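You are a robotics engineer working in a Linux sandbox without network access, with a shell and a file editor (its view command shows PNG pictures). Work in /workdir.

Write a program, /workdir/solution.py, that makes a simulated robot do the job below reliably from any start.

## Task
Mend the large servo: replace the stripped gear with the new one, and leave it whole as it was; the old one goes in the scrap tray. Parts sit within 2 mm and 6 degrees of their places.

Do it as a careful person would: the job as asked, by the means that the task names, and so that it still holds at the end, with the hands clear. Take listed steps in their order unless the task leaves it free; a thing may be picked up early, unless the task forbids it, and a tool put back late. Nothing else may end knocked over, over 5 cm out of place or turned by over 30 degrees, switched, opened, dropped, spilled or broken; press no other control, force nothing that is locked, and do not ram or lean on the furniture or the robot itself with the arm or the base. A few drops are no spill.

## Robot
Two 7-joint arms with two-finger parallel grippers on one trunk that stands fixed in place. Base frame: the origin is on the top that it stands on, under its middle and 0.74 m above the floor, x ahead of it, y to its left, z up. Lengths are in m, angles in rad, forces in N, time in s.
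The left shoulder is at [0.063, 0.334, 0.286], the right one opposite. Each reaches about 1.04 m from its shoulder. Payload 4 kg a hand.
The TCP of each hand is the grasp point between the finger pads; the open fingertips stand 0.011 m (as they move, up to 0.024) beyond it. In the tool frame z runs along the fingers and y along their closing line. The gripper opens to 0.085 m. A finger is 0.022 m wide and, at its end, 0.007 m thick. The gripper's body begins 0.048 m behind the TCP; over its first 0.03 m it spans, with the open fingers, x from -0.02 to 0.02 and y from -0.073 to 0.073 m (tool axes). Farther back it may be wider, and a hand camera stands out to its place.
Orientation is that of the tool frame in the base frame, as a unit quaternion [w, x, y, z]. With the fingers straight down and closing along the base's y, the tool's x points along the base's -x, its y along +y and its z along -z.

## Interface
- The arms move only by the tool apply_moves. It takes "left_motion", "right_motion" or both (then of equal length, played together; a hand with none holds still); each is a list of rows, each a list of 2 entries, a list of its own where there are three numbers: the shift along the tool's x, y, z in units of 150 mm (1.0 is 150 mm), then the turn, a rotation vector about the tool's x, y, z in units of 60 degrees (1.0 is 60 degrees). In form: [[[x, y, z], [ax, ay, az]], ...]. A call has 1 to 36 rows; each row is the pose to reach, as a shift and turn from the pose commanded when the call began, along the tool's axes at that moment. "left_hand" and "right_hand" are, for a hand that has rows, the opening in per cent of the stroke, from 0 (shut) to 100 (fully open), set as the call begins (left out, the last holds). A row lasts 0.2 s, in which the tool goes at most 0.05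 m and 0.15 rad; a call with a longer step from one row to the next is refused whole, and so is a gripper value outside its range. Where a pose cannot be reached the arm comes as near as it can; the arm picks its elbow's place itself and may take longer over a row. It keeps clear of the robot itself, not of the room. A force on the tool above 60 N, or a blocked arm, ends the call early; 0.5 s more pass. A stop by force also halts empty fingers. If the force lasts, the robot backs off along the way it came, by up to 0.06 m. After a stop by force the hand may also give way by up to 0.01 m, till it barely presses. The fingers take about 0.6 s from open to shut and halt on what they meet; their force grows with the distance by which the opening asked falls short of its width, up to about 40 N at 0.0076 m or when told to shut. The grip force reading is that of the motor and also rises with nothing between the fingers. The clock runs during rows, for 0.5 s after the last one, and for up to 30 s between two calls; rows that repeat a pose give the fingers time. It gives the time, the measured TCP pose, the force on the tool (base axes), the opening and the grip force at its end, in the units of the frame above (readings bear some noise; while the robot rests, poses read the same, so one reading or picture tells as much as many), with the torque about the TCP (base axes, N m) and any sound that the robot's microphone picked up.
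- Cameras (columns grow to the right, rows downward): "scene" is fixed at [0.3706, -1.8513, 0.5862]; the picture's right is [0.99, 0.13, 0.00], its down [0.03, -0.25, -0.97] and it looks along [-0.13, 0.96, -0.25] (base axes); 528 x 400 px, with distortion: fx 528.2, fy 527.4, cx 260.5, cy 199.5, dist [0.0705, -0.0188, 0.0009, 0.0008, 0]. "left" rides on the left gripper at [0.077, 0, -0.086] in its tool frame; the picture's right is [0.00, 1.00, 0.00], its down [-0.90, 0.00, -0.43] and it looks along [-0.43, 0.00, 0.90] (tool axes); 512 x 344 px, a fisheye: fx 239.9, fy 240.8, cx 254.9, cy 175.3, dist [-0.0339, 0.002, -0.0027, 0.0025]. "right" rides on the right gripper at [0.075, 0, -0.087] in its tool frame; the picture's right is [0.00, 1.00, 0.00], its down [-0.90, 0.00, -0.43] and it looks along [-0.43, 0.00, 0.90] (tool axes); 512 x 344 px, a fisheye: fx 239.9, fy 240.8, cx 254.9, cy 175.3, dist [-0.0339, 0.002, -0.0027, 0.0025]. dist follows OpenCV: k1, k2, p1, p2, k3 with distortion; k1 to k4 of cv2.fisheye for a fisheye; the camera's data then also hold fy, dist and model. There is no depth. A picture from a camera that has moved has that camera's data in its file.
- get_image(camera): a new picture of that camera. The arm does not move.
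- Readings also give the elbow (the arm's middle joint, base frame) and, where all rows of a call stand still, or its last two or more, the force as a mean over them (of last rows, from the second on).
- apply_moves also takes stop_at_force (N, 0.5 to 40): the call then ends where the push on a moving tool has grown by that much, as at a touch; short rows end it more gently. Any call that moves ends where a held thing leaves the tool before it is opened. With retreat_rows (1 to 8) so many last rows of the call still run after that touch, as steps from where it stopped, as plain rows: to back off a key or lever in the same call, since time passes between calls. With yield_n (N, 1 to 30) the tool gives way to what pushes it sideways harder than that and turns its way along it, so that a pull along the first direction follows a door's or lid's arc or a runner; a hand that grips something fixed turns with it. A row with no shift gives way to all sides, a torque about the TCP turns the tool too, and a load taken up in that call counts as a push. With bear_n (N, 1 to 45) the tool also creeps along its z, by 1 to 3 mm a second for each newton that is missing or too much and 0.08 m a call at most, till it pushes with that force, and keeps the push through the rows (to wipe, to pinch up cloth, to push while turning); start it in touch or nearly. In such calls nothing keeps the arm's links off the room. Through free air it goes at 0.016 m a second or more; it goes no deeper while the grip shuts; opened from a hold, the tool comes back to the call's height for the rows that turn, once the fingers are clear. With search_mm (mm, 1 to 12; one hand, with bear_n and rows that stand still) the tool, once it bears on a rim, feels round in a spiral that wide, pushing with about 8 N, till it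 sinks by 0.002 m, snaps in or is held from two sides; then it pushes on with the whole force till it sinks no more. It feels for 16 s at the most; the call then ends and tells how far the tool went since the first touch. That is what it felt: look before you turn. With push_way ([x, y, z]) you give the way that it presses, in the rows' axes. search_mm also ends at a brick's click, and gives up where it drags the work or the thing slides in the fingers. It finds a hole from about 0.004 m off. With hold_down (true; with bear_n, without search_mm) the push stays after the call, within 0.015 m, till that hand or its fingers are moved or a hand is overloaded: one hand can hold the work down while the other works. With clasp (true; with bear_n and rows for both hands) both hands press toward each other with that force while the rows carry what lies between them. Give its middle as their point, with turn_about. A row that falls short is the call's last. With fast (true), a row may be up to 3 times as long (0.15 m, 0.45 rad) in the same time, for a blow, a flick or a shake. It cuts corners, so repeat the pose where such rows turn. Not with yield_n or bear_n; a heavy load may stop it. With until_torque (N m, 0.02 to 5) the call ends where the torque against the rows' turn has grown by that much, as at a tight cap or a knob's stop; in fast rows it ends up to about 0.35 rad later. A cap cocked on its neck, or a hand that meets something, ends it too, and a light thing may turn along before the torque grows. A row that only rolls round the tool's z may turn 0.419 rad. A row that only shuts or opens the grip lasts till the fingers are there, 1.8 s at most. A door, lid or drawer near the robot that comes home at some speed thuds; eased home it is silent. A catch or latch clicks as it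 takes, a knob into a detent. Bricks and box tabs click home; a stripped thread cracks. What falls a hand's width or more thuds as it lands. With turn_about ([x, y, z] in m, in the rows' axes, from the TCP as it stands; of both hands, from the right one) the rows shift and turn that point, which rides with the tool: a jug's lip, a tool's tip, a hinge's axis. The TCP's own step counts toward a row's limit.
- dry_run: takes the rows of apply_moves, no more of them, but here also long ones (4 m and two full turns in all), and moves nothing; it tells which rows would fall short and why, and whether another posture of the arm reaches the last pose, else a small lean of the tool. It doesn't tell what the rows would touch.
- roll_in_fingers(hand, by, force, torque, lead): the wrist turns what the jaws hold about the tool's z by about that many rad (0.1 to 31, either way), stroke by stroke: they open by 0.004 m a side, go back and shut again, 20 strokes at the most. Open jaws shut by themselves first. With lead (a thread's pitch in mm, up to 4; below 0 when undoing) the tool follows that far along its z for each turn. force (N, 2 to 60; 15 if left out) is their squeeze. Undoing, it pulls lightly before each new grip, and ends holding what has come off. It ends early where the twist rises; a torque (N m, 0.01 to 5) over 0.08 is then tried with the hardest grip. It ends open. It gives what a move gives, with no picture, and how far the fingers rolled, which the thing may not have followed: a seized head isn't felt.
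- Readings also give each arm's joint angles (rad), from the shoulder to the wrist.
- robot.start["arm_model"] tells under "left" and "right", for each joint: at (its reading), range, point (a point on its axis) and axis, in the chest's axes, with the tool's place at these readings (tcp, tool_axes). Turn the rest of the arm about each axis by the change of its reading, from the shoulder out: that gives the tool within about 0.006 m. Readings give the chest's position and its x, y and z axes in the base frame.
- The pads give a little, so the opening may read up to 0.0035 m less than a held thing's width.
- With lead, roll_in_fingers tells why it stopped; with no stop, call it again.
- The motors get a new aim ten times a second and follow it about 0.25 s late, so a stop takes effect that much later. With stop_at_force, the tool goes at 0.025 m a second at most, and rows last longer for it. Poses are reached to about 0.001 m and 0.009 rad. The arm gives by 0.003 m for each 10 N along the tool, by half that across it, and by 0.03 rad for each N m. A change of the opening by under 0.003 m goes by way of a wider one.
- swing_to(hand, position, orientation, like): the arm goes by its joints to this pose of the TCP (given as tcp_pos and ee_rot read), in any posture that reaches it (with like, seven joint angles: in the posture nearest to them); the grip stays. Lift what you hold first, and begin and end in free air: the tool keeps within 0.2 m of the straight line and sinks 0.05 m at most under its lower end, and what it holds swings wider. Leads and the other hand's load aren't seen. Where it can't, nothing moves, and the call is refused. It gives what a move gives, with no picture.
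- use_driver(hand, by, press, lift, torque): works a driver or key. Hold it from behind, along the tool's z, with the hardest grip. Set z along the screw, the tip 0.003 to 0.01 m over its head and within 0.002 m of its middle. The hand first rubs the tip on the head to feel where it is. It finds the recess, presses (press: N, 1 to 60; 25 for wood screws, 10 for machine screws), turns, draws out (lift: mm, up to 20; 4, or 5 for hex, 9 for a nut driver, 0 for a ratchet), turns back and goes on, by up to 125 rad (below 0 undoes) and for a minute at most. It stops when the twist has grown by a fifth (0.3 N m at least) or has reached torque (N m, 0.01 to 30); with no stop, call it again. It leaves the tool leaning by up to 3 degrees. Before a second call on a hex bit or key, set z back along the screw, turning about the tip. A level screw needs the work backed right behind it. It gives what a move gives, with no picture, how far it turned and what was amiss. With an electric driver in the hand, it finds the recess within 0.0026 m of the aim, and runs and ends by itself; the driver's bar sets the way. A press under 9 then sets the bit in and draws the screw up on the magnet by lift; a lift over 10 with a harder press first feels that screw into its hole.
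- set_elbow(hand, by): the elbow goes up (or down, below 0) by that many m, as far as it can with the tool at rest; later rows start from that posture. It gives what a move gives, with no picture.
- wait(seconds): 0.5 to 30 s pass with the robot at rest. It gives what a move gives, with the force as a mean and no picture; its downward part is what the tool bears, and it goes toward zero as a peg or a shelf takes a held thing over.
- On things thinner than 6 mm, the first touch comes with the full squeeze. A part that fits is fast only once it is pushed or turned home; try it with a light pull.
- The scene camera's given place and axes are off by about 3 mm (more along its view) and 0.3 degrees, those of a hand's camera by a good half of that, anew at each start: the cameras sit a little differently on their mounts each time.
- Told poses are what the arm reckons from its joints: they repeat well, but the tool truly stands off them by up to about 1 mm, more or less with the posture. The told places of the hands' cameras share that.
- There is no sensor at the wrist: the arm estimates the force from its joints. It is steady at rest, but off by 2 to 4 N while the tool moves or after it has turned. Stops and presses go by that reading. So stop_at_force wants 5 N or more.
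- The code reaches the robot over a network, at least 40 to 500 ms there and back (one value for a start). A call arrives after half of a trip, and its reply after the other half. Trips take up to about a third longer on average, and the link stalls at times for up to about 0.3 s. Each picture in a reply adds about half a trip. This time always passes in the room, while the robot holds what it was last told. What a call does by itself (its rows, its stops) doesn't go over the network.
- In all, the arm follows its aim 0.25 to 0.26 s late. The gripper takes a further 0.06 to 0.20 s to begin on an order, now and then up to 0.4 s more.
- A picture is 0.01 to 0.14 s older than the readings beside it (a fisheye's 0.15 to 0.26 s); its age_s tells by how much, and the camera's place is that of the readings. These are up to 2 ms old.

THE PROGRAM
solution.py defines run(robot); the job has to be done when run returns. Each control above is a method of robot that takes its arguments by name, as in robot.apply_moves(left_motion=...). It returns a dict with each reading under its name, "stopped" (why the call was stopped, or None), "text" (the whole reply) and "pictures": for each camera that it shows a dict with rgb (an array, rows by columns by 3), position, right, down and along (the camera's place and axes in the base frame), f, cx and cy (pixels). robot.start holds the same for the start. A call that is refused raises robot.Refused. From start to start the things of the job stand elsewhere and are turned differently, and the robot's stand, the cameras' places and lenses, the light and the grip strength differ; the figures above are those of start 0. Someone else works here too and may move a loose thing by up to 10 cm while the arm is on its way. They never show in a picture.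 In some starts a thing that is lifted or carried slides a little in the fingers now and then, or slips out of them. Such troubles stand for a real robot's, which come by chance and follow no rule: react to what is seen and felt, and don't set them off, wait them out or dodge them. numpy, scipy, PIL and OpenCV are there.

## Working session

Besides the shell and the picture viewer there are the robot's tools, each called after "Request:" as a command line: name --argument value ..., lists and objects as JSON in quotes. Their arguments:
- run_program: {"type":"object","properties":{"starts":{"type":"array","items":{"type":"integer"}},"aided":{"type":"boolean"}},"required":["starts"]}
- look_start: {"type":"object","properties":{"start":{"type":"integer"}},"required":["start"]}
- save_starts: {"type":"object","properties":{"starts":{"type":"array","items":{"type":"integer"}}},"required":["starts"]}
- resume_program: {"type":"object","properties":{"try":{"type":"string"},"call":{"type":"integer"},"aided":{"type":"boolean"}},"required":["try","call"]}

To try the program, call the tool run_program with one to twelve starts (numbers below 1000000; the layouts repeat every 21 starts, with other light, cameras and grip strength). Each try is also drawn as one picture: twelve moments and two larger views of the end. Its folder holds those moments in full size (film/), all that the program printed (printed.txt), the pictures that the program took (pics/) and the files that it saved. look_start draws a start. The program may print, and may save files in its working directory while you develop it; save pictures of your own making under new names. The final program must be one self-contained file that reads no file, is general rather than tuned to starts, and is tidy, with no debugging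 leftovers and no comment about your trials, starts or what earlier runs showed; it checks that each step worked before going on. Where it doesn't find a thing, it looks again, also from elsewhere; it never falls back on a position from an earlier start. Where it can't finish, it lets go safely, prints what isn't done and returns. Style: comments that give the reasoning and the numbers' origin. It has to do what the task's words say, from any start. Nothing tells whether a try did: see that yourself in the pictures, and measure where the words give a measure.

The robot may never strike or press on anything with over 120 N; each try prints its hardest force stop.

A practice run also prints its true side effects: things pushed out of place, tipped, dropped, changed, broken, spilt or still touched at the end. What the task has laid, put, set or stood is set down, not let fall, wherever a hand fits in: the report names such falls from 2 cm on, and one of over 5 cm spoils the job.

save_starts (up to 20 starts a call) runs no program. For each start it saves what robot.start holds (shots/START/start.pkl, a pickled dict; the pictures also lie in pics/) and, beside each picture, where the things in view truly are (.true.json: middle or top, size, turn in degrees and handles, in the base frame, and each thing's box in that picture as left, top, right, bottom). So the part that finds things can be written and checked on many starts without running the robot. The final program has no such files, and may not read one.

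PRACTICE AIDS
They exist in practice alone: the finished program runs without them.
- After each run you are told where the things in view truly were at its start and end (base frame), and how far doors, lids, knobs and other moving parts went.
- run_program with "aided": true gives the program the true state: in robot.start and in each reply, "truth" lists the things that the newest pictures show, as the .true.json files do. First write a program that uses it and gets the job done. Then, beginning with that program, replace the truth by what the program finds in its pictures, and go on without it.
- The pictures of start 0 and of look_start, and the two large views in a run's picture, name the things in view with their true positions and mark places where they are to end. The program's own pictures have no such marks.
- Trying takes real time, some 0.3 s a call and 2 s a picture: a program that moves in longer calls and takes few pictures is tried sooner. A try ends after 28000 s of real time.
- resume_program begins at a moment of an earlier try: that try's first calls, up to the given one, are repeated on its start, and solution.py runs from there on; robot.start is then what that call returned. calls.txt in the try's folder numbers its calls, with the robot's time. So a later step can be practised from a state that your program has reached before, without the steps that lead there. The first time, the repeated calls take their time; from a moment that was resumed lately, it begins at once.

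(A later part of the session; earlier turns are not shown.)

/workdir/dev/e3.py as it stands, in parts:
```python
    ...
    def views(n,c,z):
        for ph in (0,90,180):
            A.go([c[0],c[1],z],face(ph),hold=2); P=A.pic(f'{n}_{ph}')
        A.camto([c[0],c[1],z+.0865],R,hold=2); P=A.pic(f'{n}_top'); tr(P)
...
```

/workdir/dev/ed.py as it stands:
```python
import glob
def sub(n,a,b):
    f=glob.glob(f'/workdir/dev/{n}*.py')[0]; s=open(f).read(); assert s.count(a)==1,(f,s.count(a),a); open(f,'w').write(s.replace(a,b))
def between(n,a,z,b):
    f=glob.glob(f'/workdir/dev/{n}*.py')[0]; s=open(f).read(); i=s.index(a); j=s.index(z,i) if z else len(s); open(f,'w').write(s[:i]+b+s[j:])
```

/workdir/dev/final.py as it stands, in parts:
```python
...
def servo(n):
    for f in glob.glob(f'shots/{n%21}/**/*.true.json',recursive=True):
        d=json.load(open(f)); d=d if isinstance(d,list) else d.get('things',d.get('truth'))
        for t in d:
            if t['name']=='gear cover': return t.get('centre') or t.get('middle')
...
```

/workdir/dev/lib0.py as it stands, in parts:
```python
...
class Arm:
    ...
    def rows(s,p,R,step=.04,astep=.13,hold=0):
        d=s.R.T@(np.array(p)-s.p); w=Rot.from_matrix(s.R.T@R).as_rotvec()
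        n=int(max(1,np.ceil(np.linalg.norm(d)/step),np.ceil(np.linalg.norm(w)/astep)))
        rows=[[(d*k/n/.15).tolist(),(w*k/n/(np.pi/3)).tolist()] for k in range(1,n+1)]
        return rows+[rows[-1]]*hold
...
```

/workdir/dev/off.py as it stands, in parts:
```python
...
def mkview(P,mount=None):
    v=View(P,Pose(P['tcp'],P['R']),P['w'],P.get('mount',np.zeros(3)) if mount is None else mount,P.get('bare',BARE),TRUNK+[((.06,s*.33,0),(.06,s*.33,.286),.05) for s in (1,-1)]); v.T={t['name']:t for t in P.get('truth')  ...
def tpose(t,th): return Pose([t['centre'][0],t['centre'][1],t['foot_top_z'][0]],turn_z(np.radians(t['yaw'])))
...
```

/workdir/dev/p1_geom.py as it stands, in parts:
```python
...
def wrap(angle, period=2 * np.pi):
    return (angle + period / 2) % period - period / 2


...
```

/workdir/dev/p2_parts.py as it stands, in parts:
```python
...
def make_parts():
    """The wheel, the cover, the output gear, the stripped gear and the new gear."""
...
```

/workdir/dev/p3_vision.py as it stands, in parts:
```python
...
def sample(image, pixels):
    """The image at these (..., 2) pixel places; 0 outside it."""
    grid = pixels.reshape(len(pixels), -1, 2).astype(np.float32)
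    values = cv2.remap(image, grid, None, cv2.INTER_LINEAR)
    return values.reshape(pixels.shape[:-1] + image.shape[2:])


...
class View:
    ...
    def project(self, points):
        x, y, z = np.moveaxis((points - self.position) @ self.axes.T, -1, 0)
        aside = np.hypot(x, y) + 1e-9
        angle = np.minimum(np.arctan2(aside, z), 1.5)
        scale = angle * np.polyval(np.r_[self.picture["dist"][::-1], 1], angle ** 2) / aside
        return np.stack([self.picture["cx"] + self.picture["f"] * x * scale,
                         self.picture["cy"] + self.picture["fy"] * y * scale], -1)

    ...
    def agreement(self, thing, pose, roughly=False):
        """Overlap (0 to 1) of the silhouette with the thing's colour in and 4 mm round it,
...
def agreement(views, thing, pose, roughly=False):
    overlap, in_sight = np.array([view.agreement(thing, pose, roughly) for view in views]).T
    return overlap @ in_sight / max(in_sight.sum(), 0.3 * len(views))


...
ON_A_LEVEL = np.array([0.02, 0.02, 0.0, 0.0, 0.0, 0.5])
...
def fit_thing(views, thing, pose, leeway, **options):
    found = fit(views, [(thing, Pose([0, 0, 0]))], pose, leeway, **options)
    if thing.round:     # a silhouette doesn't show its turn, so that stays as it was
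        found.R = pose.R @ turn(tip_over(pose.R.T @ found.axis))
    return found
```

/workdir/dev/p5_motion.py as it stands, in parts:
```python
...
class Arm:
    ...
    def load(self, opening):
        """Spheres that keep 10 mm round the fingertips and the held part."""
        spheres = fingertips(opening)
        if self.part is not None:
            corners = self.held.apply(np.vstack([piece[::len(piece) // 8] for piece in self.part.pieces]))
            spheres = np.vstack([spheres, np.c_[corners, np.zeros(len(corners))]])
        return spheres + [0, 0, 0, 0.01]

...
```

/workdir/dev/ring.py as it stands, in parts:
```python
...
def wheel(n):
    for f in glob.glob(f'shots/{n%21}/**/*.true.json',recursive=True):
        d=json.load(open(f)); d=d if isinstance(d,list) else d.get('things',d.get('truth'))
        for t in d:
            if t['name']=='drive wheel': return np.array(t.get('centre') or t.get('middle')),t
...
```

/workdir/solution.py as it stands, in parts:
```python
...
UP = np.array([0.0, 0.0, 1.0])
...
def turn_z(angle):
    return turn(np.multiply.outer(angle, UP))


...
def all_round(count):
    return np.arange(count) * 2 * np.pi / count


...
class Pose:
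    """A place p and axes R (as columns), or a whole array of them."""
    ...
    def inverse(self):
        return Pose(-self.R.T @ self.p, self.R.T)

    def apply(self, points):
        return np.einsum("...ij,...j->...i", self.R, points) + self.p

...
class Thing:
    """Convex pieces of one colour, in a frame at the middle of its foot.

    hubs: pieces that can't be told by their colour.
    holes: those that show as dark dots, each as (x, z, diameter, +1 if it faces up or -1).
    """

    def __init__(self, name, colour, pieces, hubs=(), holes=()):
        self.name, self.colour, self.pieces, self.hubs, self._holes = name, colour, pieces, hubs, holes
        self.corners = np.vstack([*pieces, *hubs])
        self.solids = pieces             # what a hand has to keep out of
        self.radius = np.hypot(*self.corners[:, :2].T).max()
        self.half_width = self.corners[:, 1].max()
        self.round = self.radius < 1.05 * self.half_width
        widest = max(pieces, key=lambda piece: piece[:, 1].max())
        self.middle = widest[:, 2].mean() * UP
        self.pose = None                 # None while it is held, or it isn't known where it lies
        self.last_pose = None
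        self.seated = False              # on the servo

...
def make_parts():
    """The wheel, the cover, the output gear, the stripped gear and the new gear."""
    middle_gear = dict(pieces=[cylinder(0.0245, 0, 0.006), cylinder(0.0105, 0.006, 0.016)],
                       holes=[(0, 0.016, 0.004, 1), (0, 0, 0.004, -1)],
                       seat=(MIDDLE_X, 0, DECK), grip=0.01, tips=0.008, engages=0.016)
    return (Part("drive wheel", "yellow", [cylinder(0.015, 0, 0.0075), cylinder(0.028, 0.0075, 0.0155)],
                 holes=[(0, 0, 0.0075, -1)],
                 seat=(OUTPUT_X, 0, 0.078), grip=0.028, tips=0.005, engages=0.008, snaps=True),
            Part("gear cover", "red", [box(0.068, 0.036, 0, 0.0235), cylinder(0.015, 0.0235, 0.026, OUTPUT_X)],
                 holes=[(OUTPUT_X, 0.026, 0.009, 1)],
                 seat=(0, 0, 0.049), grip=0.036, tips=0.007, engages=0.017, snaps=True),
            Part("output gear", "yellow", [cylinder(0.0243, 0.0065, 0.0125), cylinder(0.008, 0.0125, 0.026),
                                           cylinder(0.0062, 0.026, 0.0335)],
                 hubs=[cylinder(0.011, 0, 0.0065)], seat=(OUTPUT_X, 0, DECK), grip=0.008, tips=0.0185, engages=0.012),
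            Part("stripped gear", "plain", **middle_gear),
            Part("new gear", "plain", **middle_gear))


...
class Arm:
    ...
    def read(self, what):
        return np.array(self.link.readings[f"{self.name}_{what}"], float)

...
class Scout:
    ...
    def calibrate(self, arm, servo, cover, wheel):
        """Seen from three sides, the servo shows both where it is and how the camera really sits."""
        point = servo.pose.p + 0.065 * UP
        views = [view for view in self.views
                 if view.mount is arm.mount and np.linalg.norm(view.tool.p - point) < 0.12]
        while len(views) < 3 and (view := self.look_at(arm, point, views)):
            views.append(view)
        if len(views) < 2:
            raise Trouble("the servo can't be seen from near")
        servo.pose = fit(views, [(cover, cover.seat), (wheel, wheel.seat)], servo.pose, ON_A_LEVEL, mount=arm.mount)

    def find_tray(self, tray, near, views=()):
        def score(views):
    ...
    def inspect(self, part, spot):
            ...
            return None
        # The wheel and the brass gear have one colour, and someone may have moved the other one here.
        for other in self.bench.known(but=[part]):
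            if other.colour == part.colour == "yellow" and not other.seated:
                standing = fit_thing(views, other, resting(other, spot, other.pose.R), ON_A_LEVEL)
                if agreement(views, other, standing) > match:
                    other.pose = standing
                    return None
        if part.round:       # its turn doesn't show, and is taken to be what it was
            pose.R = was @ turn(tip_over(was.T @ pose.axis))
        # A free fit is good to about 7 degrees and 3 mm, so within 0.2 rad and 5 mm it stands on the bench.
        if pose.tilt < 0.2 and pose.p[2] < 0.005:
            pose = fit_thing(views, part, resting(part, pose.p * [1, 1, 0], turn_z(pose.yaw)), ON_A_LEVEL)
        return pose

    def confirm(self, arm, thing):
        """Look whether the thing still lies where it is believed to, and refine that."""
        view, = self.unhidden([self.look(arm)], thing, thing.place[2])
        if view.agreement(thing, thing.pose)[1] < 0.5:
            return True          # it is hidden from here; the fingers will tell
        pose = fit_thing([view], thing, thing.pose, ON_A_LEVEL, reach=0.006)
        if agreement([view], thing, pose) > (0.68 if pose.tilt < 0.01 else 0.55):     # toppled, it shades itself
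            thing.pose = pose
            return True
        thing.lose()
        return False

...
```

View /tmp/ring.png

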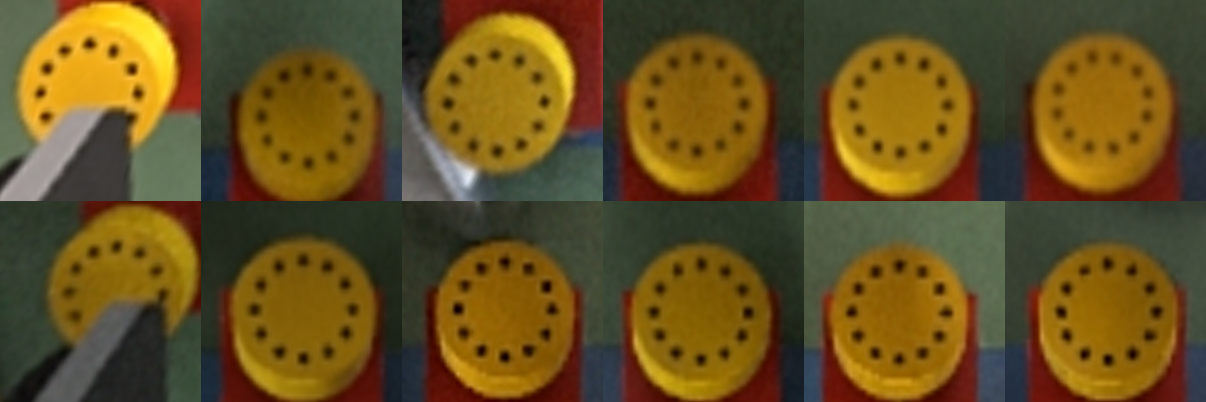

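```bash
cd /workdir && python3 - <<'E'
exec(open('dev/ed.py').read())
sub('p2','''    holes: those that show as dark dots, each as (x, z, diameter, +1 if it faces up or -1).
    """

    def __init__(self, name, colour, pieces, hubs=(), holes=()):
        self.name, self.colour, self.pieces, self.hubs, self._holes = name, colour, pieces, hubs, holes
''','''    holes: those that show as dark dots, each as (x, z, diameter, +1 if it faces up or -1).
    ring: a ring of small holes in its top, as (count, radius, z).
    """

    def __init__(self, name, colour, pieces, hubs=(), holes=(), ring=None):
        self.name, self.colour, self.pieces = name, colour, pieces
        self.hubs, self._holes, self.ring = hubs, holes, ring
''')
sub('p2','''holes=[(0, 0, 0.0075, -1)],
''','''holes=[(0, 0, 0.0075, -1)], ring=(12, 0.0096, 0.0155),
''')
open('dev/p3_vision.py','a').write('''

def fit_ring(views, thing, pose):
    """The pose, turned as little as can be to match the thing's ring of holes, if one shows."""
    if thing.ring is None:
        return pose
    count, radius, z = thing.ring
    angles, waves = all_round(10 * count), []
    for view in views:
        pixels = view.project(pose.apply(turn_z(angles) @ [radius, 0, z]))
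        bright = sample(view.bright, pixels) + 0.01
        dark = 1 - bright / ndimage.uniform_filter1d(bright, 10, mode="wrap")
        waves.append(np.mean(sample(view.seen, pixels) * dark * np.exp(1j * count * angles)))
    # Round the ring the holes make a wave of 0.13 or more in the brightness.
    wave = max(waves, key=abs)
    return pose * Pose(0 * UP, turn_z(np.angle(wave) / count)) if abs(wave) > 0.04 else pose
''')
sub('p6','''ON_A_LEVEL, mount=arm.mount)
''','''ON_A_LEVEL, mount=arm.mount)
        wheel.seat = servo.pose.inverse() * fit_ring(views, wheel, servo.pose * wheel.seat)
''')
sub('p6','''        if part.round:       # its turn doesn't show, and is taken to be what it was
''','''        if part.round:       # where its turn doesn't show, that is taken to be what it was
''')
sub('p6','''turn_z(pose.yaw)), ON_A_LEVEL)
        return pose
''','''turn_z(pose.yaw)), ON_A_LEVEL)
        return fit_ring(views, part, pose)
''')
sub('p6','''            thing.pose = pose
            return True
''','''            thing.pose = fit_ring([view], thing, pose)
            return True
''')
E
cat dev/mk.sh; bash dev/mk.sh; awk 'length>120' solution.py; cat dev/x_debug.py; cat dev/x_drop.py; cat dev/vv.py
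```

```text
#!/bin/bash
cd /workdir
python3 - "$@" <<'P'
import sys,glob
fs=sorted(glob.glob('dev/p[0-9]_*.py'))+sys.argv[1:]
open('solution.py','w').write('\n\n\n'.join(open(f).read().strip('\n') for f in fs)+'\n')
P
python3 -c "import ast;ast.parse(open('/workdir/solution.py').read())"
import pickle as _pk, time as _tm, traceback as _tb, sys as _sys
_run=run
def run(robot):
    np.set_printoptions(precision=1,suppress=True,linewidth=250)
    F=open('log.txt','w'); V=[]; S=dict(n=0,truth={},t=0)
    def log(*a): print(f"[{S['n']} {S['t']:.0f}s]",*a,file=F,flush=True)
    globals()['log']=log
    class R:
        Refused=robot.Refused; start=robot.start
        def __getattr__(s,k):
            def call(**kw):
                o=getattr(robot,k)(**kw); S['n']+=1; S['t']=o.get('time',S['t'])
                if k=='get_image': S['truth']={t['name']:t for t in o.get('truth') or []}; S['raw']=o.get('truth')
                if k=='set_elbow': log('   set_elbow',o[kw['hand']+'_joint angles'],o[kw['hand']+'_tcp_pos'],[t[:200] for t in o['text'].split('\n') if not t.startswith(('left','right','chest','time'))])
                return o
            return call
    def mm(p): return None if p is None else f"{p.p*1000} yaw {np.degrees(p.yaw):.1f} tilt {np.degrees(p.tilt):.1f}"
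    def tru(n):
        t=S['truth'].get(n); return t and f"TRUE {t['centre']} z {t['foot_top_z']} yaw {t['yaw']} tilt {t['tilt']}"
    def hook(c,name,after=None,before=None):
        f=getattr(c,name)
        def g(s,*a,**k):
            if before: before(s,*a,**k)
            r=f(s,*a,**k)
            if after: after(r,s,*a,**k)
            return r
        setattr(c,name,g)
    def play(r,s,poses,opening=None,**o):
        fr=_sys._getframe(2); names=[]
        while fr and len(names)<3:
            if fr.f_code.co_name not in('g','_follow','travel_to_best'): names.append(fr.f_code.co_name)
            fr=fr.f_back
        e=np.linalg.norm(s.solve(s.measured[None])[1][0]-s.read('elbow'))
        ex=[t[:70] for t in s.link.readings['text'].split('\n') if t.startswith(('heard','the ','stopped'))]
        log('   ',s.name[0],'<'.join(names),len(poses),mm(s.measured),'err',(s.measured.p-s.pose.p)*1000,'F',s.read('wrist_force'),f'w {s.width*1000:.1f} elb {e*1000:.0f}','q',' '.join('%.2f'%q for q in s.read('joint angles')[[1,2,4,5,6]]),*ex)
    hook(Arm,'_play',play)
    hook(Trouble,'__init__',before=lambda s,*a: log('TROUBLE',*a, '|', [t[:200] for t in J[0].link.readings['text'].split('\n') if not t.startswith(('left','right','chest','time'))]))
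    J=[]; hook(Job,'__init__',lambda r,s,*a: J.append(s))
    def look(v,s,arm):
        P=dict(v.picture); P.update(tcp=v.tool.p,R=v.tool.R,w=arm.width,arm=arm.name,truth=S.get('raw'),mount=arm.mount,call=S['n'],part=arm.part and arm.part.name,held=arm.part and (arm.held.p,arm.held.R),
            poses={t.name:(t.pose.p,t.pose.R) for t in s.bench.things if t.pose is not None}); V.append(P)
        log('  look',len(V)-1,arm.name,*( ['holding',mm(arm.measured*arm.held),tru(arm.part.name)] if arm.part else []))
    hook(Scout,'look',look)
    BF=globals().setdefault('_BF',best_fit); cnt=[0]
    def bf(v,t,*a,**k):
        r=BF(v,t,*a,**k); cnt[0]=cnt[0]+1 if len(a)>3 else 0
        if len(a)<3 or cnt[0]==3: log('  best_fit',t.name,mm(r),f'match {agreement(v,t,r):.2f}',tru(t.name))
        return r
    globals()['best_fit']=bf
    hook(Scout,'confirm',lambda r,s,v,t,*a,**k: log('  confirm',t.name,r,mm(t.pose),'match %.2f sight %.2f'%s.unhidden(s.views[-1:],t,(t.pose or t.last_pose).apply(t.middle)[2])[0].agreement(t,t.pose or t.last_pose),tru(t.name)))
    hook(Scout,'sees_gear_in',lambda r,s,t: log('  in_tray',r,tru('stripped gear')))
    RW=globals().setdefault('_RW',roundabout_way)
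    def rw(a,b,c):
        t=_tm.process_time(); r=RW(a,b,c); log('  roundabout',r and len(r),f'{_tm.process_time()-t:.1f}s',a*100,b*100); return r
    globals()['roundabout_way']=rw
    hook(Arm,'_plan',lambda r,s,g,o: min(g.p[2],s.pose.p[2])<TALLEST<max(g.p[2],s.pose.p[2]) and log('  cross',r and (len(r)==3 and r[1][2]==max(r[0][2],r[2][2])),s.name,s.pose.p*1000,g.p*1000))
    hook(Arm,'refuses',lambda r,s,p: r and log('  refuses',mm(p),s.link.readings['text'][24:130]))
    hook(Scout,'find_servo',lambda r,s,t,*a: log('servo',mm(t.pose),tru('gear cover')))
    hook(Scout,'calibrate',lambda r,s,arm,t,*a: log('calibrated',arm.name,arm.mount*1000,mm(t.pose),tru('gear cover')))
    hook(Scout,'find_part',lambda r,s,t,*a,**k: log('found',t.name,mm(t.pose),tru(t.name)))
    hook(Job,'persist',before=lambda s,f,*p: log('STEP',f.__name__,*[q.name for q in p],f'cpu {_tm.process_time():.0f}'))
    hook(Job,'look_over',lambda r,s: log('  look_over',['%.2f'%agreement(s.scout.views[-1:],p,s.seat(p)) for p in s.parts[:2]],'pops',s.link.pops,'snaps',s.link.snaps,[(t['name'],t['centre'],t['foot_top_z'],t['tilt']) for t in S['raw'] or [] if t['name'] in [p.name for p in s.parts]]))
    hook(Job,'insert',before=lambda s,a,p,g,*r: (s.scout.look(a),log('  insert',p.name,mm(g))))
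    try: globals().get('_test',_run)(R())
    except BaseException: log(_tb.format_exc()); print(_tb.format_exc()[-600:])
    finally:
        log('END',f'cpu {_tm.process_time():.0f}'); _pk.dump(V,open('views.pkl','wb'))
def _test(robot):
    # test build only: let go of the part once per step, somewhere on its way
    rng=np.random.default_rng(int(abs(robot.start['pictures']['left']['f'])*1e6)%2**31)
    St=dict(armed=False)
    pers=Job.persist; fol=Arm._follow
    def persist(s,step,*p):
        St['armed']=bool(p); return pers(s,step,*p)
    def follow(s,poses,opening=None):
        if St['armed'] and s.part is not None and _sys._getframe(1).f_code.co_name=='travel' and len(poses)>3:
            St['armed']=False
            k=int(np.clip(rng.uniform(-.1,1.1)*(len(poses)-2),0,len(poses)-2))
            if s.part.name=='stripped gear': k//=2
            if k: fol(s,poses[:k])
            part,s.part=s.part,None; log('DROP',part.name,k,len(poses),(s.measured*s.held).p*1000)
            fol(s,poses[k:k+3],s.width+.008); s.part=part
            s.set_fingers(0)
        return fol(s,poses,opening)
    Job.persist=persist; Arm._follow=follow
    _run(robot)
# vv.py run views name [half] [sc]: crops round a true thing (or whole views with name '-')
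import sys; A=sys.argv[1:]
exec(open('/workdir/dev/off.py').read())
V=load(glob.glob(f'/workdir/runs/{A[0]}*/views.pkl')[-1] if not A[0].startswith('/') else A[0]+'/views.pkl'); idx=eval(f'np.r_[{A[1]}]'); ims=[]
for i in idx:
    v=mkview(V[i])
    if A[2]=='-': im=cv2.resize(v.picture['rgb'],None,fx=float(A[3]),fy=float(A[3]),interpolation=cv2.INTER_AREA)
    else:
        c=next((t['centre'] for P in V[i::-1]+V[i:] for t in P['truth'] or [] if t['name']==A[2]),None) if A[2][0].isalpha() else eval(A[2])
        im=crop(v,c,half=int(A[3]),sc=float(A[4]))
    im=im.copy(); cv2.putText(im,str(i),(3,14),0,.5,(255,255,0),1); ims.append(im)
cols=max(1,1300//ims[0].shape[1]); ims+=[0*ims[0]]*(-len(ims)%cols)
save('/tmp/v.png',ims,cols)
```

```bash
cd /workdir; cat dev/off.py; ls runs/040_*/views.pkl runs/035_*/views.pkl runs/018_*/views.pkl 2>/dev/null | wc -l
```

```text
import sys,glob,pickle,os
sys.path.insert(0,'/workdir/dev')
from cam import load,save,ticks
for f in sorted(glob.glob('/workdir/dev/p[0-9]_*.py')): exec(compile(open(f).read(),f,'exec'))
np.set_printoptions(precision=2,suppress=True,linewidth=200)
BARE=np.array([(x,y,0) for x in np.arange(.0,.33,.02) for y in np.arange(-.45,.65,.02)])
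def mkview(P,mount=None):
    v=View(P,Pose(P['tcp'],P['R']),P['w'],P.get('mount',np.zeros(3)) if mount is None else mount,P.get('bare',BARE),TRUNK+[((.06,s*.33,0),(.06,s*.33,.286),.05) for s in (1,-1)]); v.T={t['name']:t for t in P.get('truth') or []}; return v
def tpose(t,th): return Pose([t['centre'][0],t['centre'][1],t['foot_top_z'][0]],turn_z(np.radians(t['yaw'])))
def crop(v,c,things=(),half=50,sc=4,img=None):
    o=np.round(v.project(np.array(c))).astype(int)-half
    im=v.picture['rgb'] if img is None else np.repeat((img*255).astype(np.uint8)[...,None],3,2)
    im=(im*(.6+.4*v.seen[...,None])+(1-v.seen[...,None])*[0,0,50]).astype(np.uint8)
    im=cv2.warpAffine(im,np.array([[sc,0,-(o[0]-.5)*sc-.5],[0,sc,-(o[1]-.5)*sc-.5]]),(int(2*half*sc),int(2*half*sc)),flags=cv2.INTER_CUBIC)
    for th,pose in things:
        for p in v.outline(th,pose)[1]: cv2.circle(im,tuple(np.round((p-o+.5)*sc-.5).astype(int).tolist()),1,(255,0,255),-1)
    return im
26
```

```bash
cd /workdir && cat > dev/ring2.py <<'E'
exec(open('/workdir/dev/off.py').read())
wheel=make_parts()[0]; rows=[]
for f in sorted(glob.glob('runs/0[1-4]*/views.pkl')):
    if int(f[5:8])<18: continue
    V=load(f)
    for i,P in enumerate(V):
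        T={t['name']:t for t in P.get('truth') or []}; t=T.get('drive wheel')
        if not t or P.get('part')=='drive wheel': continue
        d=np.linalg.norm(np.array(t['centre'])-P['tcp'])
        if d>0.14: continue
        v=mkview(P)
        if t['tilt']>2: continue
        true=tpose(t,wheel); 
        if v.agreement(wheel,true)[1]<.5: continue
        g=true*Pose(0*UP,turn_z(0.15)); p=fit_thing([v],wheel,g,ON_A_LEVEL,reach=.006); q=fit_ring([v],wheel,p)
        rows.append((d,q is not p,np.degrees(wrap(q.yaw-true.yaw,np.pi/6)),true.p[2]))
        if q is not p and abs(rows[-1][2])>3: print(f,i,np.round(rows[-1],3))
r=np.array(rows,float)
for a,b in ((0,.075),(.075,.1),(.1,.14)):
    s=r[(r[:,0]>=a)&(r[:,0]<b)]; ok=s[s[:,1]>0]
    print(a,b,len(s),'read',len(ok),'rms %.2f max %.2f'%(np.sqrt((ok[:,2]**2).mean()),abs(ok[:,2]).max()))
E
python3 dev/ring2.py
```

```text
0 0.075 217 read 217 rms 0.28 max 0.97
0.075 0.1 268 read 262 rms 0.36 max 1.80
0.1 0.14 336 read 271 rms 0.36 max 1.57
```

```bash
cd /workdir && cp solution.py keep/v10.py && rm -rf keep/v10_src && mkdir keep/v10_src && cp dev/p[1-7]_*.py keep/v10_src/ && python3 dev/fake.py move 0 2 5 11 2>&1 | tail -4 && bash dev/mk.sh dev/x_debug.py dev/x_drop.py
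```

```text
0(0) OK 351s cpu 27 pics 44 carries 9 the output gear is no longer where it was. Done 
2(2) OK 280s cpu 14 pics 34 carries 8 Done 
5(5) OK 308s cpu 14 pics 32 carries 8 Done 
11(11) OK 311s cpu 23 pics 41 carries 9 the scrap tray is no longer where it was. Done 
```

Request:
run_program --starts '[6999,7009,7008,6997,6998,7000,7002,7003,7006,7007,7010,7012]' --aided true

```text
start 6999: the program ran to its end; ended at 904 s after 572 calls; force stops 0; side effects: none; picture: runs/042_start6999/film.png
truly, at the start (base frame, m): new gear middle [0.095, -0.154, 0.008], turned 88.0 degrees; gear cover middle [0.123, -0.23, 0.062], turned 90.0 degrees; drive wheel middle [0.123, -0.214, 0.086], turned 90.0 degrees; scrap top [0.135, -0.009, 0.004], turned 65.0 degrees; puzzle piece middle [0.223, -0.621, 0.009], turned 3.0 degrees; gear holder middle [0.248, -0.42, 0.011], turned 130.0 degrees; puzzle piece middle [0.223, -0.718, 0.009], turned 179.0 degrees
truly, at the end (base frame, m): gear cover middle [0.123, -0.23, 0.062], turned 90.0 degrees; drive wheel middle [0.123, -0.215, 0.086], turned 150.0 degrees; stripped gear middle [0.137, -0.009, 0.012], turned 57.0 degrees; scrap top [0.135, -0.009, 0.004], turned 65.0 degrees; puzzle piece middle [0.223, -0.718, 0.009], turned 179.0 degrees; puzzle piece middle [0.083, -0.718, 0.009], turned -1.0 degrees; puzzle piece middle [0.223, -0.621, 0.009], turned 3.0 degrees; small dish middle [0.073, -0.62, 0.011], turned 90.0 degrees; puzzle piece middle [0.223, -0.815, 0.009], turned 87.0 degrees; puzzle piece middle [0.083, -0.815, 0.009], turned 92.0 degrees; gear holder middle [0.248, -0.42, 0.011], turned 130.0 degrees
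Trying again: the drive wheel slipped out of the fingers.
Trying again: the gear cover slipped out of the fingers.
Trying again: the output gear slipped out of the fingers.
Trying again: the stripped gear slipped out of the fingers.
Trying again: the new gear slipped out of the fingers.
Trying again: the output gear slipped out of the fingers.
Trying again: the gear cover slipped out of the fingers.
Trying again: the drive wheel slipped out of the fingers.
The servo is mended, and the stripped gear lies in the scrap tray.

start 7009: the program ran to its end; ended at 1046 s after 546 calls; force stops 0; side effects: none; picture: runs/042_start7009/film.png
truly, at the start (base frame, m): new gear middle [0.167, 0.16, 0.008], turned 30.0 degrees; gear cover middle [0.127, 0.03, 0.062], turned -90.0 degrees; drive wheel middle [0.127, 0.014, 0.086], turned -90.0 degrees; scrap top [0.122, -0.209, 0.004], turned -81.0 degrees; leaflet middle [0.424, 0.043, 0.133], turned -85.0 degrees; trackball ball middle [0.25, -0.225, 0.025], turned -173.0 degrees; small dish middle [0.25, -0.225, 0.011], turned -77.0 degrees; position card middle [0.416, -0.435, 0.124], turned -90.0 degrees
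truly, at the end (base frame, m): gear cover middle [0.127, 0.03, 0.062], turned -89.0 degrees; drive wheel middle [0.127, 0.015, 0.086], turned 150.0 degrees; stripped gear middle [0.124, -0.205, 0.012], turned -64.0 degrees; scrap top [0.122, -0.209, 0.004], turned -81.0 degrees; position card middle [0.416, -0.435, 0.124], turned -90.0 degrees; puzzle piece middle [0.167, 0.615, 0.009], turned -88.0 degrees; puzzle piece middle [0.027, 0.615, 0.009], turned -93.0 degrees; puzzle piece middle [0.167, 0.518, 0.009], turned 179.0 degrees; puzzle piece middle [0.027, 0.518, 0.009], turned -1.0 degrees; small dish middle [0.177, 0.42, 0.011], turned -90.0 degrees; puzzle piece middle [0.027, 0.421, 0.009], turned -177.0 degrees; trackball ball middle [0.25, -0.225, 0.025], turned -173.0 degrees; small dish middle [0.25, -0.225, 0.011], turned -77.0 degrees
Trying again: the drive wheel slipped out of the fingers.
Trying again: the gear cover slipped out of the fingers.
Trying again: the output gear slipped out of the fingers.
Trying again: the stripped gear slipped out of the fingers.
Trying again: the new gear slipped out of the fingers.
Trying again: the output gear slipped out of the fingers.
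Trying again: the gear cover slipped out of the fingers.
Trying again: the gear cover doesn't go home.
Trying again: the drive wheel slipped out of the fingers.
The servo is mended, and the stripped gear lies in the scrap tray.

start 7008: the program ran to its end; ended at 1315 s after 784 calls; force stops 0; side effects: none; picture: runs/042_start7008/film.png
truly, at the start (base frame, m): new gear middle [0.221, -0.402, 0.008], turned -168.0 degrees; gear cover middle [0.123, -0.23, 0.062], turned 90.0 degrees; drive wheel middle [0.123, -0.214, 0.086], turned 90.0 degrees; scrap top [0.225, -0.061, 0.004], turned 88.0 degrees; puzzle piece middle [0.223, -0.621, 0.009], turned 3.0 degrees; gear holder middle [0.218, -0.289, 0.011], turned 66.0 degrees; scrap tray middle [0.225, -0.061, 0.012], turned 88.0 degrees
truly, at the end (base frame, m): gear cover middle [0.123, -0.23, 0.062], turned 90.0 degrees; drive wheel middle [0.123, -0.214, 0.086], turned 60.0 degrees; stripped gear middle [0.227, -0.062, 0.012], turned 70.0 degrees; scrap top [0.226, -0.062, 0.004], turned 88.0 degrees; puzzle piece middle [0.223, -0.718, 0.009], turned 179.0 degrees; puzzle piece middle [0.083, -0.718, 0.009], turned -1.0 degrees; puzzle piece middle [0.223, -0.621, 0.009], turned 3.0 degrees; small dish middle [0.073, -0.62, 0.011], turned 90.0 degrees; puzzle piece middle [0.223, -0.815, 0.009], turned 87.0 degrees; puzzle piece middle [0.083, -0.815, 0.009], turned 92.0 degrees
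Trying again: the drive wheel slipped out of the fingers.
Trying again: the drive wheel slipped out of the fingers.
Trying again: the drive wheel slipped out of the fingers.
Trying again: the gear cover slipped out of the fingers.
Trying again: the fingers shut to 0.0 mm, which isn't the output gear.
Trying again: the output gear slipped out of the fingers.
Trying again: the stripped gear slipped out of the fingers.
Trying again: the new gear slipped out of the fingers.
Trying again: the output gear slipped out of the fingers.
Trying again: the gear cover slipped out of the fingers.
Trying again: the drive wheel slipped out of the fingers.
The servo is mended, and the stripped gear lies in the scrap tray.

start 6997: the program ran to its end; ended at 811 s after 506 calls; force stops 0; side effects: none; picture: runs/042_start6997/film.png
truly, at the start (base frame, m): new gear middle [0.258, -0.01, 0.008], turned 113.0 degrees; gear cover middle [0.177, 0.03, 0.062], turned -90.0 degrees; drive wheel middle [0.177, 0.014, 0.086], turned -90.0 degrees; scrap top [0.198, -0.187, 0.004], turned -79.0 degrees; leaflet middle [0.499, 0.025, 0.133], turned -90.0 degrees; position card middle [0.466, -0.435, 0.124], turned -90.0 degrees; trackball ball middle [0.327, -0.087, 0.025], turned 179.0 degrees; small dish middle [0.327, -0.087, 0.011], turned -84.0 degrees; small dish middle [0.227, 0.42, 0.011], turned -90.0 degrees; scrap tray middle [0.198, -0.187, 0.012], turned -79.0 degrees; gear holder middle [0.082, 0.125, 0.011], turned -103.0 degrees
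truly, at the end (base frame, m): new gear middle [0.177, 0.033, 0.06], turned 68.0 degrees; gear cover middle [0.177, 0.03, 0.062], turned -90.0 degrees; drive wheel middle [0.177, 0.014, 0.086], turned 120.0 degrees; stripped gear middle [0.193, -0.192, 0.012], turned 127.0 degrees; scrap top [0.198, -0.187, 0.004], turned -79.0 degrees; position card middle [0.466, -0.435, 0.124], turned -90.0 degrees; puzzle piece middle [0.217, 0.615, 0.009], turned -88.0 degrees; puzzle piece middle [0.077, 0.615, 0.009], turned -93.0 degrees; puzzle piece middle [0.217, 0.518, 0.009], turned 179.0 degrees; puzzle piece middle [0.077, 0.518, 0.009], turned -1.0 degrees; puzzle piece middle [0.077, 0.421, 0.009], turned -177.0 degrees; small dish middle [0.227, 0.42, 0.011], turned -90.0 degrees
Trying again: the drive wheel slipped out of the fingers.
Trying again: the gear cover slipped out of the fingers.
Trying again: the output gear slipped out of the fingers.
Trying again: the stripped gear slipped out of the fingers.
Trying again: the new gear slipped out of the fingers.
Trying again: the fingers shut to 3.2 mm, which isn't the new gear.
Trying again: the output gear slipped out of the fingers.
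Trying again: the gear cover slipped out of the fingers.
Trying again: the drive wheel slipped out of the fingers.
The servo is mended, and the stripped gear lies in the scrap tray.

start 6998: the program ran to its end; ended at 1533 s after 744 calls; force stops 0; side effects: none; picture: runs/042_start6998/film.png
truly, at the start (base frame, m): new gear middle [0.217, 0.014, 0.008], turned 166.0 degrees; gear cover middle [0.127, 0.03, 0.062], turned -90.0 degrees; drive wheel middle [0.127, 0.014, 0.086], turned -90.0 degrees; scrap top [0.099, -0.204, 0.004], turned -54.0 degrees; leaflet middle [0.429, 0.069, 0.133], turned -95.0 degrees; position card middle [0.416, -0.435, 0.124], turned -90.0 degrees; trackball ball middle [0.26, -0.085, 0.025], turned -173.0 degrees; small dish middle [0.26, -0.085, 0.011], turned -76.0 degrees
truly, at the end (base frame, m): new gear middle [0.127, 0.033, 0.06], turned 72.0 degrees; output gear middle [0.127, 0.015, 0.069], turned -114.0 degrees; gear cover middle [0.127, 0.03, 0.062], turned -90.0 degrees; drive wheel middle [0.127, 0.015, 0.086], turned 59.0 degrees; stripped gear middle [0.099, -0.205, 0.012], turned -122.0 degrees; scrap top [0.099, -0.204, 0.004], turned -54.0 degrees; position card middle [0.416, -0.435, 0.124], turned -90.0 degrees; puzzle piece middle [0.167, 0.615, 0.009], turned -88.0 degrees; small dish middle [0.177, 0.42, 0.011], turned -90.0 degrees
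Trying again: the drive wheel slipped out of the fingers.
Trying again: the gear cover slipped out of the fingers.
Trying again: the output gear slipped out of the fingers.
Trying again: the stripped gear slipped out of the fingers.
Trying again: the new gear slipped out of the fingers.
Trying again: the fingers shut to 3.3 mm, which isn't the new gear.
Trying again: the output gear slipped out of the fingers.
Trying again: the gear cover slipped out of the fingers.
Trying again: the drive wheel slipped out of the fingers.
The servo is mended, and the stripped gear lies in the scrap tray.

start 7000: the program ran to its end; ended at 2195 s after 1178 calls; force stops 0; side effects: none; picture: runs/042_start7000/film.png
truly, at the start (base frame, m): new gear middle [0.064, 0.237, 0.008], turned 51.0 degrees; gear cover middle [0.177, 0.03, 0.062], turned -90.0 degrees; drive wheel middle [0.177, 0.014, 0.086], turned -90.0 degrees; scrap top [0.133, -0.146, 0.004], turned -58.0 degrees; leaflet middle [0.366, 0.134, 0.133], turned -91.0 degrees; trackball ball middle [0.295, -0.176, 0.025], turned 154.0 degrees; small dish middle [0.295, -0.176, 0.011], turned -109.0 degrees; position card middle [0.466, -0.435, 0.124], turned -90.0 degrees; gear holder middle [0.2, 0.225, 0.011], turned -100.0 degrees; small dish middle [0.227, 0.42, 0.011], turned -90.0 degrees; scrap tray middle [0.133, -0.146, 0.012], turned -58.0 degrees
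truly, at the end (base frame, m): new gear middle [0.177, 0.033, 0.06], turned -5.0 degrees; output gear middle [0.177, 0.014, 0.069], turned -134.0 degrees; gear cover middle [0.168, -0.589, 0.013], turned 115.0 degrees; drive wheel middle [0.08, 0.133, 0.008], turned -158.0 degrees; stripped gear middle [0.133, -0.145, 0.012], turned 10.0 degrees; scrap top [0.133, -0.146, 0.004], turned -58.0 degrees; position card middle [0.466, -0.435, 0.124], turned -90.0 degrees; puzzle piece middle [0.217, 0.615, 0.009], turned -88.0 degrees; puzzle piece middle [0.077, 0.615, 0.009], turned -93.0 degrees; puzzle piece middle [0.217, 0.518, 0.009], turned 179.0 degrees; puzzle piece middle [0.077, 0.518, 0.009], turned -1.0 degrees; puzzle piece middle [0.077, 0.421, 0.009], turned -177.0 degrees; small dish middle [0.227, 0.42, 0.011], turned -90.0 degrees
Trying again: the drive wheel slipped out of the fingers.
Trying again: the drive wheel slipped out of the fingers.
Trying again: the gear cover slipped out of the fingers.
Trying again: the output gear slipped out of the fingers.
Trying again: the stripped gear slipped out of the fingers.
Trying again: the new gear slipped out of the fingers.
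Trying again: the output gear slipped out of the fingers.
Trying again: the output gear slipped out of the fingers.
Trying again: the gear cover slipped out of the fingers.
Trying again: the fingers shut to 2.9 mm, which isn't the gear cover.
Trying again: the fingers shut to 2.9 mm, which isn't the gear cover.
Trying again: the fingers shut to 41.2 mm, which isn't the gear cover.
Trying again: the fingers shut to 3.2 mm, which isn't the gear cover.
Not done: fitting the gear cover (the fingers shut to 3.2 mm, which isn't the gear cover).
Not done: fitting the drive wheel.
Not done: pressing all home.
Not done: looking the servo over.
Not done: putting the stripped gear in the tray.

start 7002: the program ran to its end; ended at 1257 s after 793 calls; force stops 0; side effects: none; picture: runs/042_start7002/film.png
truly, at the start (base frame, m): new gear middle [0.224, 0.107, 0.008], turned -107.0 degrees; gear cover middle [0.177, 0.03, 0.062], turned -90.0 degrees; drive wheel middle [0.177, 0.014, 0.086], turned -90.0 degrees; scrap top [0.15, -0.123, 0.004], turned -76.0 degrees; leaflet middle [0.477, 0.06, 0.133], turned -81.0 degrees; trackball ball middle [0.281, -0.237, 0.025], turned -160.0 degrees; small dish middle [0.281, -0.237, 0.011], turned -63.0 degrees; small dish middle [0.227, 0.42, 0.011], turned -90.0 degrees; scrap tray middle [0.15, -0.123, 0.012], turned -76.0 degrees; puzzle piece middle [0.217, 0.518, 0.009], turned 179.0 degrees
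truly, at the end (base frame, m): gear cover middle [0.177, 0.03, 0.062], turned -91.0 degrees; drive wheel middle [0.177, 0.014, 0.086], turned -90.0 degrees; stripped gear middle [0.151, -0.12, 0.012], turned -145.0 degrees; scrap top [0.15, -0.123, 0.004], turned -76.0 degrees; position card middle [0.466, -0.435, 0.124], turned -90.0 degrees; puzzle piece middle [0.217, 0.615, 0.009], turned -88.0 degrees; puzzle piece middle [0.077, 0.615, 0.009], turned -93.0 degrees; puzzle piece middle [0.217, 0.518, 0.009], turned 179.0 degrees; trackball ball middle [0.281, -0.237, 0.025], turned -160.0 degrees; small dish middle [0.227, 0.42, 0.011], turned -90.0 degrees; small dish middle [0.281, -0.237, 0.011], turned -63.0 degrees
Trying again: the drive wheel slipped out of the fingers.
Trying again: the gear cover slipped out of the fingers.
Trying again: the output gear slipped out of the fingers.
Trying again: the stripped gear slipped out of the fingers.
Trying again: the new gear slipped out of the fingers.
Trying again: the fingers shut to 3.3 mm, which isn't the new gear.
Trying again: the output gear slipped out of the fingers.
Trying again: the gear cover slipped out of the fingers.
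Trying again: the drive wheel slipped out of the fingers.
The servo is mended, and the stripped gear lies in the scrap tray.

start 7003: the program ran to its end; ended at 838 s after 490 calls; force stops 0; side effects: sv worn was dropped, not set down; picture: runs/042_start7003/film.png
truly, at the start (base frame, m): new gear middle [0.26, 0.147, 0.008], turned 53.0 degrees; gear cover middle [0.177, 0.03, 0.062], turned -90.0 degrees; drive wheel middle [0.177, 0.014, 0.086], turned -90.0 degrees; scrap top [0.181, -0.138, 0.004], turned -100.0 degrees; leaflet middle [0.453, 0.066, 0.133], turned -89.0 degrees; trackball ball middle [0.289, -0.137, 0.025], turned 154.0 degrees; small dish middle [0.289, -0.137, 0.011], turned -109.0 degrees; scrap tray middle [0.181, -0.138, 0.012], turned -100.0 degrees; gear holder middle [0.151, 0.186, 0.011], turned -123.0 degrees
truly, at the end (base frame, m): new gear middle [0.185, -0.119, 0.012], turned 0.0 degrees; output gear middle [0.231, 0.09, 0.017], turned -77.0 degrees; gear cover middle [0.281, -0.001, 0.013], turned 100.0 degrees; drive wheel middle [0.282, 0.083, 0.008], turned -91.0 degrees; stripped gear middle [0.254, -0.042, 0.008], turned 101.0 degrees; scrap top [0.182, -0.138, 0.004], turned -100.0 degrees; position card middle [0.466, -0.435, 0.124], turned -90.0 degrees; puzzle piece middle [0.217, 0.615, 0.009], turned -88.0 degrees; puzzle piece middle [0.077, 0.615, 0.009], turned -93.0 degrees; puzzle piece middle [0.217, 0.518, 0.009], turned 179.0 degrees; puzzle piece middle [0.077, 0.518, 0.009], turned -1.0 degrees; small dish middle [0.227, 0.42, 0.011], turned -90.0 degrees
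Trying again: the drive wheel slipped out of the fingers.
Trying again: the gear cover slipped out of the fingers.
Trying again: the output gear slipped out of the fingers.
Trying again: the stripped gear slipped out of the fingers.
Trying again: the new gear is no longer where it was.
Trying again: the new gear is no longer where it was.
Not done: fitting the new gear (the new gear is nowhere to be seen).
Not done: fitting the output gear.
Not done: fitting the gear cover.
Not done: fitting the drive wheel.
Not done: pressing all home.
Not done: looking the servo over.
Not done: putting the stripped gear in the tray.

start 7006: the program ran to its end; ended at 949 s after 508 calls; force stops 0; side effects: none; picture: runs/042_start7006/film.png
truly, at the start (base frame, m): new gear middle [0.045, 0.107, 0.008], turned 153.0 degrees; gear cover middle [0.177, 0.03, 0.062], turned -90.0 degrees; drive wheel middle [0.177, 0.014, 0.086], turned -90.0 degrees; scrap top [0.167, -0.166, 0.004], turned -88.0 degrees; leaflet middle [0.468, 0.121, 0.133], turned -73.0 degrees; trackball ball middle [0.321, -0.179, 0.025], turned 170.0 degrees; small dish middle [0.321, -0.179, 0.011], turned -93.0 degrees; position card middle [0.466, -0.435, 0.124], turned -90.0 degrees; scrap tray middle [0.167, -0.166, 0.012], turned -88.0 degrees; small dish middle [0.227, 0.42, 0.011], turned -90.0 degrees
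truly, at the end (base frame, m): gear cover middle [0.177, 0.03, 0.062], turned -90.0 degrees; drive wheel middle [0.177, 0.015, 0.086], turned -27.0 degrees; stripped gear middle [0.167, -0.162, 0.016], turned 1.0 degrees; scrap top [0.167, -0.166, 0.004], turned -88.0 degrees; position card middle [0.466, -0.435, 0.124], turned -90.0 degrees; puzzle piece middle [0.217, 0.615, 0.009], turned -88.0 degrees; puzzle piece middle [0.077, 0.615, 0.009], turned -93.0 degrees; puzzle piece middle [0.217, 0.518, 0.009], turned 179.0 degrees; puzzle piece middle [0.077, 0.518, 0.009], turned -1.0 degrees; puzzle piece middle [0.077, 0.421, 0.009], turned -177.0 degrees; small dish middle [0.227, 0.42, 0.011], turned -90.0 degrees; trackball ball middle [0.321, -0.179, 0.025], turned 170.0 degrees
Trying again: the drive wheel slipped out of the fingers.
Trying again: the gear cover slipped out of the fingers.
Trying again: the output gear slipped out of the fingers.
Trying again: the stripped gear slipped out of the fingers.
Trying again: the new gear slipped out of the fingers.
Trying again: the new gear slipped out of the fingers.
Trying again: the output gear slipped out of the fingers.
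Trying again: the gear cover slipped out of the fingers.
Trying again: the drive wheel slipped out of the fingers.
Trying again: the fingers shut to 0.0 mm, which isn't the drive wheel.
The servo is mended, and the stripped gear lies in the scrap tray.

start 7007: the program ran to its end; ended at 916 s after 583 calls; force stops 0; side effects: none; picture: runs/042_start7007/film.png
truly, at the start (base frame, m): new gear middle [0.087, 0.057, 0.008], turned -173.0 degrees; gear cover middle [0.177, 0.03, 0.062], turned -90.0 degrees; drive wheel middle [0.177, 0.014, 0.086], turned -90.0 degrees; scrap top [0.091, -0.123, 0.004], turned -94.0 degrees; leaflet middle [0.472, 0.001, 0.133], turned -88.0 degrees; position card middle [0.466, -0.435, 0.124], turned -90.0 degrees; gear holder middle [0.189, 0.208, 0.011], turned -90.0 degrees; small dish middle [0.227, 0.42, 0.011], turned -90.0 degrees; trackball ball middle [0.182, -0.254, 0.025], turned -161.0 degrees; small dish middle [0.182, -0.254, 0.011], turned -64.0 degrees
truly, at the end (base frame, m): new gear middle [0.177, 0.033, 0.06], turned -78.0 degrees; output gear middle [0.177, 0.014, 0.069], turned -85.0 degrees; gear cover middle [0.177, 0.03, 0.062], turned -90.0 degrees; drive wheel middle [0.177, 0.014, 0.086], turned -61.0 degrees; stripped gear middle [0.097, -0.126, 0.012], turned -22.0 degrees; scrap top [0.091, -0.123, 0.004], turned -94.0 degrees; position card middle [0.466, -0.435, 0.124], turned -90.0 degrees; puzzle piece middle [0.217, 0.615, 0.009], turned -88.0 degrees; puzzle piece middle [0.077, 0.615, 0.009], turned -93.0 degrees; puzzle piece middle [0.217, 0.518, 0.009], turned 179.0 degrees; small dish middle [0.227, 0.42, 0.011], turned -90.0 degrees; trackball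 ball middle [0.182, -0.254, 0.025], turned -161.0 degrees; small dish middle [0.182, -0.254, 0.011], turned -64.0 degrees
Trying again: the drive wheel slipped out of the fingers.
Trying again: the drive wheel slipped out of the fingers.
Trying again: the gear cover slipped out of the fingers.
Trying again: the output gear slipped out of the fingers.
Trying again: the stripped gear slipped out of the fingers.
Trying again: the new gear slipped out of the fingers.
Trying again: the fingers shut to 3.2 mm, which isn't the new gear.
Trying again: the output gear slipped out of the fingers.
Trying again: the gear cover slipped out of the fingers.
Trying again: the drive wheel slipped out of the fingers.
The servo is mended, and the stripped gear lies in the scrap tray.

start 7010: the program ran to its end; ended at 842 s after 540 calls; force stops 0; side effects: none; picture: runs/042_start7010/film.png
truly, at the start (base frame, m): new gear middle [0.094, 0.258, 0.008], turned -14.0 degrees; gear cover middle [0.177, 0.03, 0.062], turned -90.0 degrees; drive wheel middle [0.177, 0.014, 0.086], turned -90.0 degrees; scrap top [0.279, -0.059, 0.004], turned -91.0 degrees; leaflet middle [0.452, 0.073, 0.133], turned -88.0 degrees; scrap tray middle [0.279, -0.059, 0.012], turned -91.0 degrees; trackball ball middle [0.267, -0.24, 0.025], turned 178.0 degrees; small dish middle [0.267, -0.24, 0.011], turned -85.0 degrees; small dish middle [0.227, 0.42, 0.011], turned -90.0 degrees; puzzle piece middle [0.217, 0.518, 0.009], turned 179.0 degrees; position card middle [0.466, -0.435, 0.124], turned -90.0 degrees; puzzle piece middle [0.217, 0.615, 0.009], turned -88.0 degrees
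truly, at the end (base frame, m): gear cover middle [0.177, 0.03, 0.062], turned -91.0 degrees; drive wheel middle [0.177, 0.014, 0.086], turned -92.0 degrees; stripped gear middle [0.29, -0.058, 0.012], turned 28.0 degrees; scrap top [0.283, -0.058, 0.004], turned -88.0 degrees; position card middle [0.466, -0.435, 0.124], turned -90.0 degrees; puzzle piece middle [0.217, 0.615, 0.009], turned -88.0 degrees; puzzle piece middle [0.077, 0.615, 0.009], turned -93.0 degrees; puzzle piece middle [0.217, 0.518, 0.009], turned 179.0 degrees; puzzle piece middle [0.077, 0.518, 0.009], turned -1.0 degrees; puzzle piece middle [0.077, 0.421, 0.009], turned -177.0 degrees; small dish middle [0.227, 0.42, 0.011], turned -90.0 degrees; small dish middle [0.267, -0.24, 0.011], turned -85.0 degrees
Trying again: the drive wheel slipped out of the fingers.
Trying again: the drive wheel is no longer where it was.
Trying again: the gear cover slipped out of the fingers.
Trying again: the output gear slipped out of the fingers.
Trying again: the stripped gear slipped out of the fingers.
Trying again: the new gear slipped out of the fingers.
Trying again: the output gear slipped out of the fingers.
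Trying again: the gear cover slipped out of the fingers.
Trying again: the drive wheel slipped out of the fingers.
The servo is mended, and the stripped gear lies in the scrap tray.

start 7012: the program ran to its end; ended at 1092 s after 686 calls; force stops 0; side effects: none; picture: runs/042_start7012/film.png
truly, at the start (base frame, m): new gear middle [0.252, 0.128, 0.008], turned -12.0 degrees; gear cover middle [0.177, 0.08, 0.062], turned -90.0 degrees; drive wheel middle [0.177, 0.065, 0.086], turned -90.0 degrees; scrap top [0.127, -0.073, 0.004], turned -85.0 degrees; leaflet middle [0.486, 0.084, 0.133], turned -92.0 degrees; trackball ball middle [0.252, -0.093, 0.025], turned -177.0 degrees; small dish middle [0.252, -0.093, 0.011], turned -80.0 degrees; scrap tray middle [0.127, -0.073, 0.012], turned -85.0 degrees; small dish middle [0.227, 0.47, 0.011], turned -90.0 degrees; position card middle [0.466, -0.385, 0.124], turned -90.0 degrees; puzzle piece middle [0.217, 0.568, 0.009], turned 179.0 degrees; puzzle piece middle [0.217, 0.665, 0.009], turned -88.0 degrees
truly, at the end (base frame, m): new gear middle [0.177, 0.083, 0.06], turned 148.0 degrees; gear cover middle [0.177, 0.08, 0.062], turned -90.0 degrees; drive wheel middle [0.177, 0.064, 0.086], turned -120.0 degrees; stripped gear middle [0.126, -0.072, 0.012], turned -22.0 degrees; scrap top [0.127, -0.073, 0.004], turned -85.0 degrees; position card middle [0.466, -0.385, 0.124], turned -90.0 degrees; puzzle piece middle [0.217, 0.665, 0.009], turned -88.0 degrees; puzzle piece middle [0.077, 0.665, 0.009], turned -93.0 degrees; puzzle piece middle [0.217, 0.568, 0.009], turned 179.0 degrees; puzzle piece middle [0.077, 0.568, 0.009], turned -1.0 degrees; puzzle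 piece middle [0.077, 0.471, 0.009], turned -177.0 degrees; small dish middle [0.227, 0.47, 0.011], turned -90.0 degrees
Trying again: the drive wheel slipped out of the fingers.
Trying again: the gear cover slipped out of the fingers.
Trying again: the output gear slipped out of the fingers.
Trying again: the stripped gear slipped out of the fingers.
Trying again: the new gear slipped out of the fingers.
Trying again: the fingers shut to 3.2 mm, which isn't the new gear.
Trying again: the output gear slipped out of the fingers.
Trying again: the gear cover slipped out of the fingers.
Trying again: the drive wheel slipped out of the fingers.
The servo is mended, and the stripped gear lies in the scrap tray.
```

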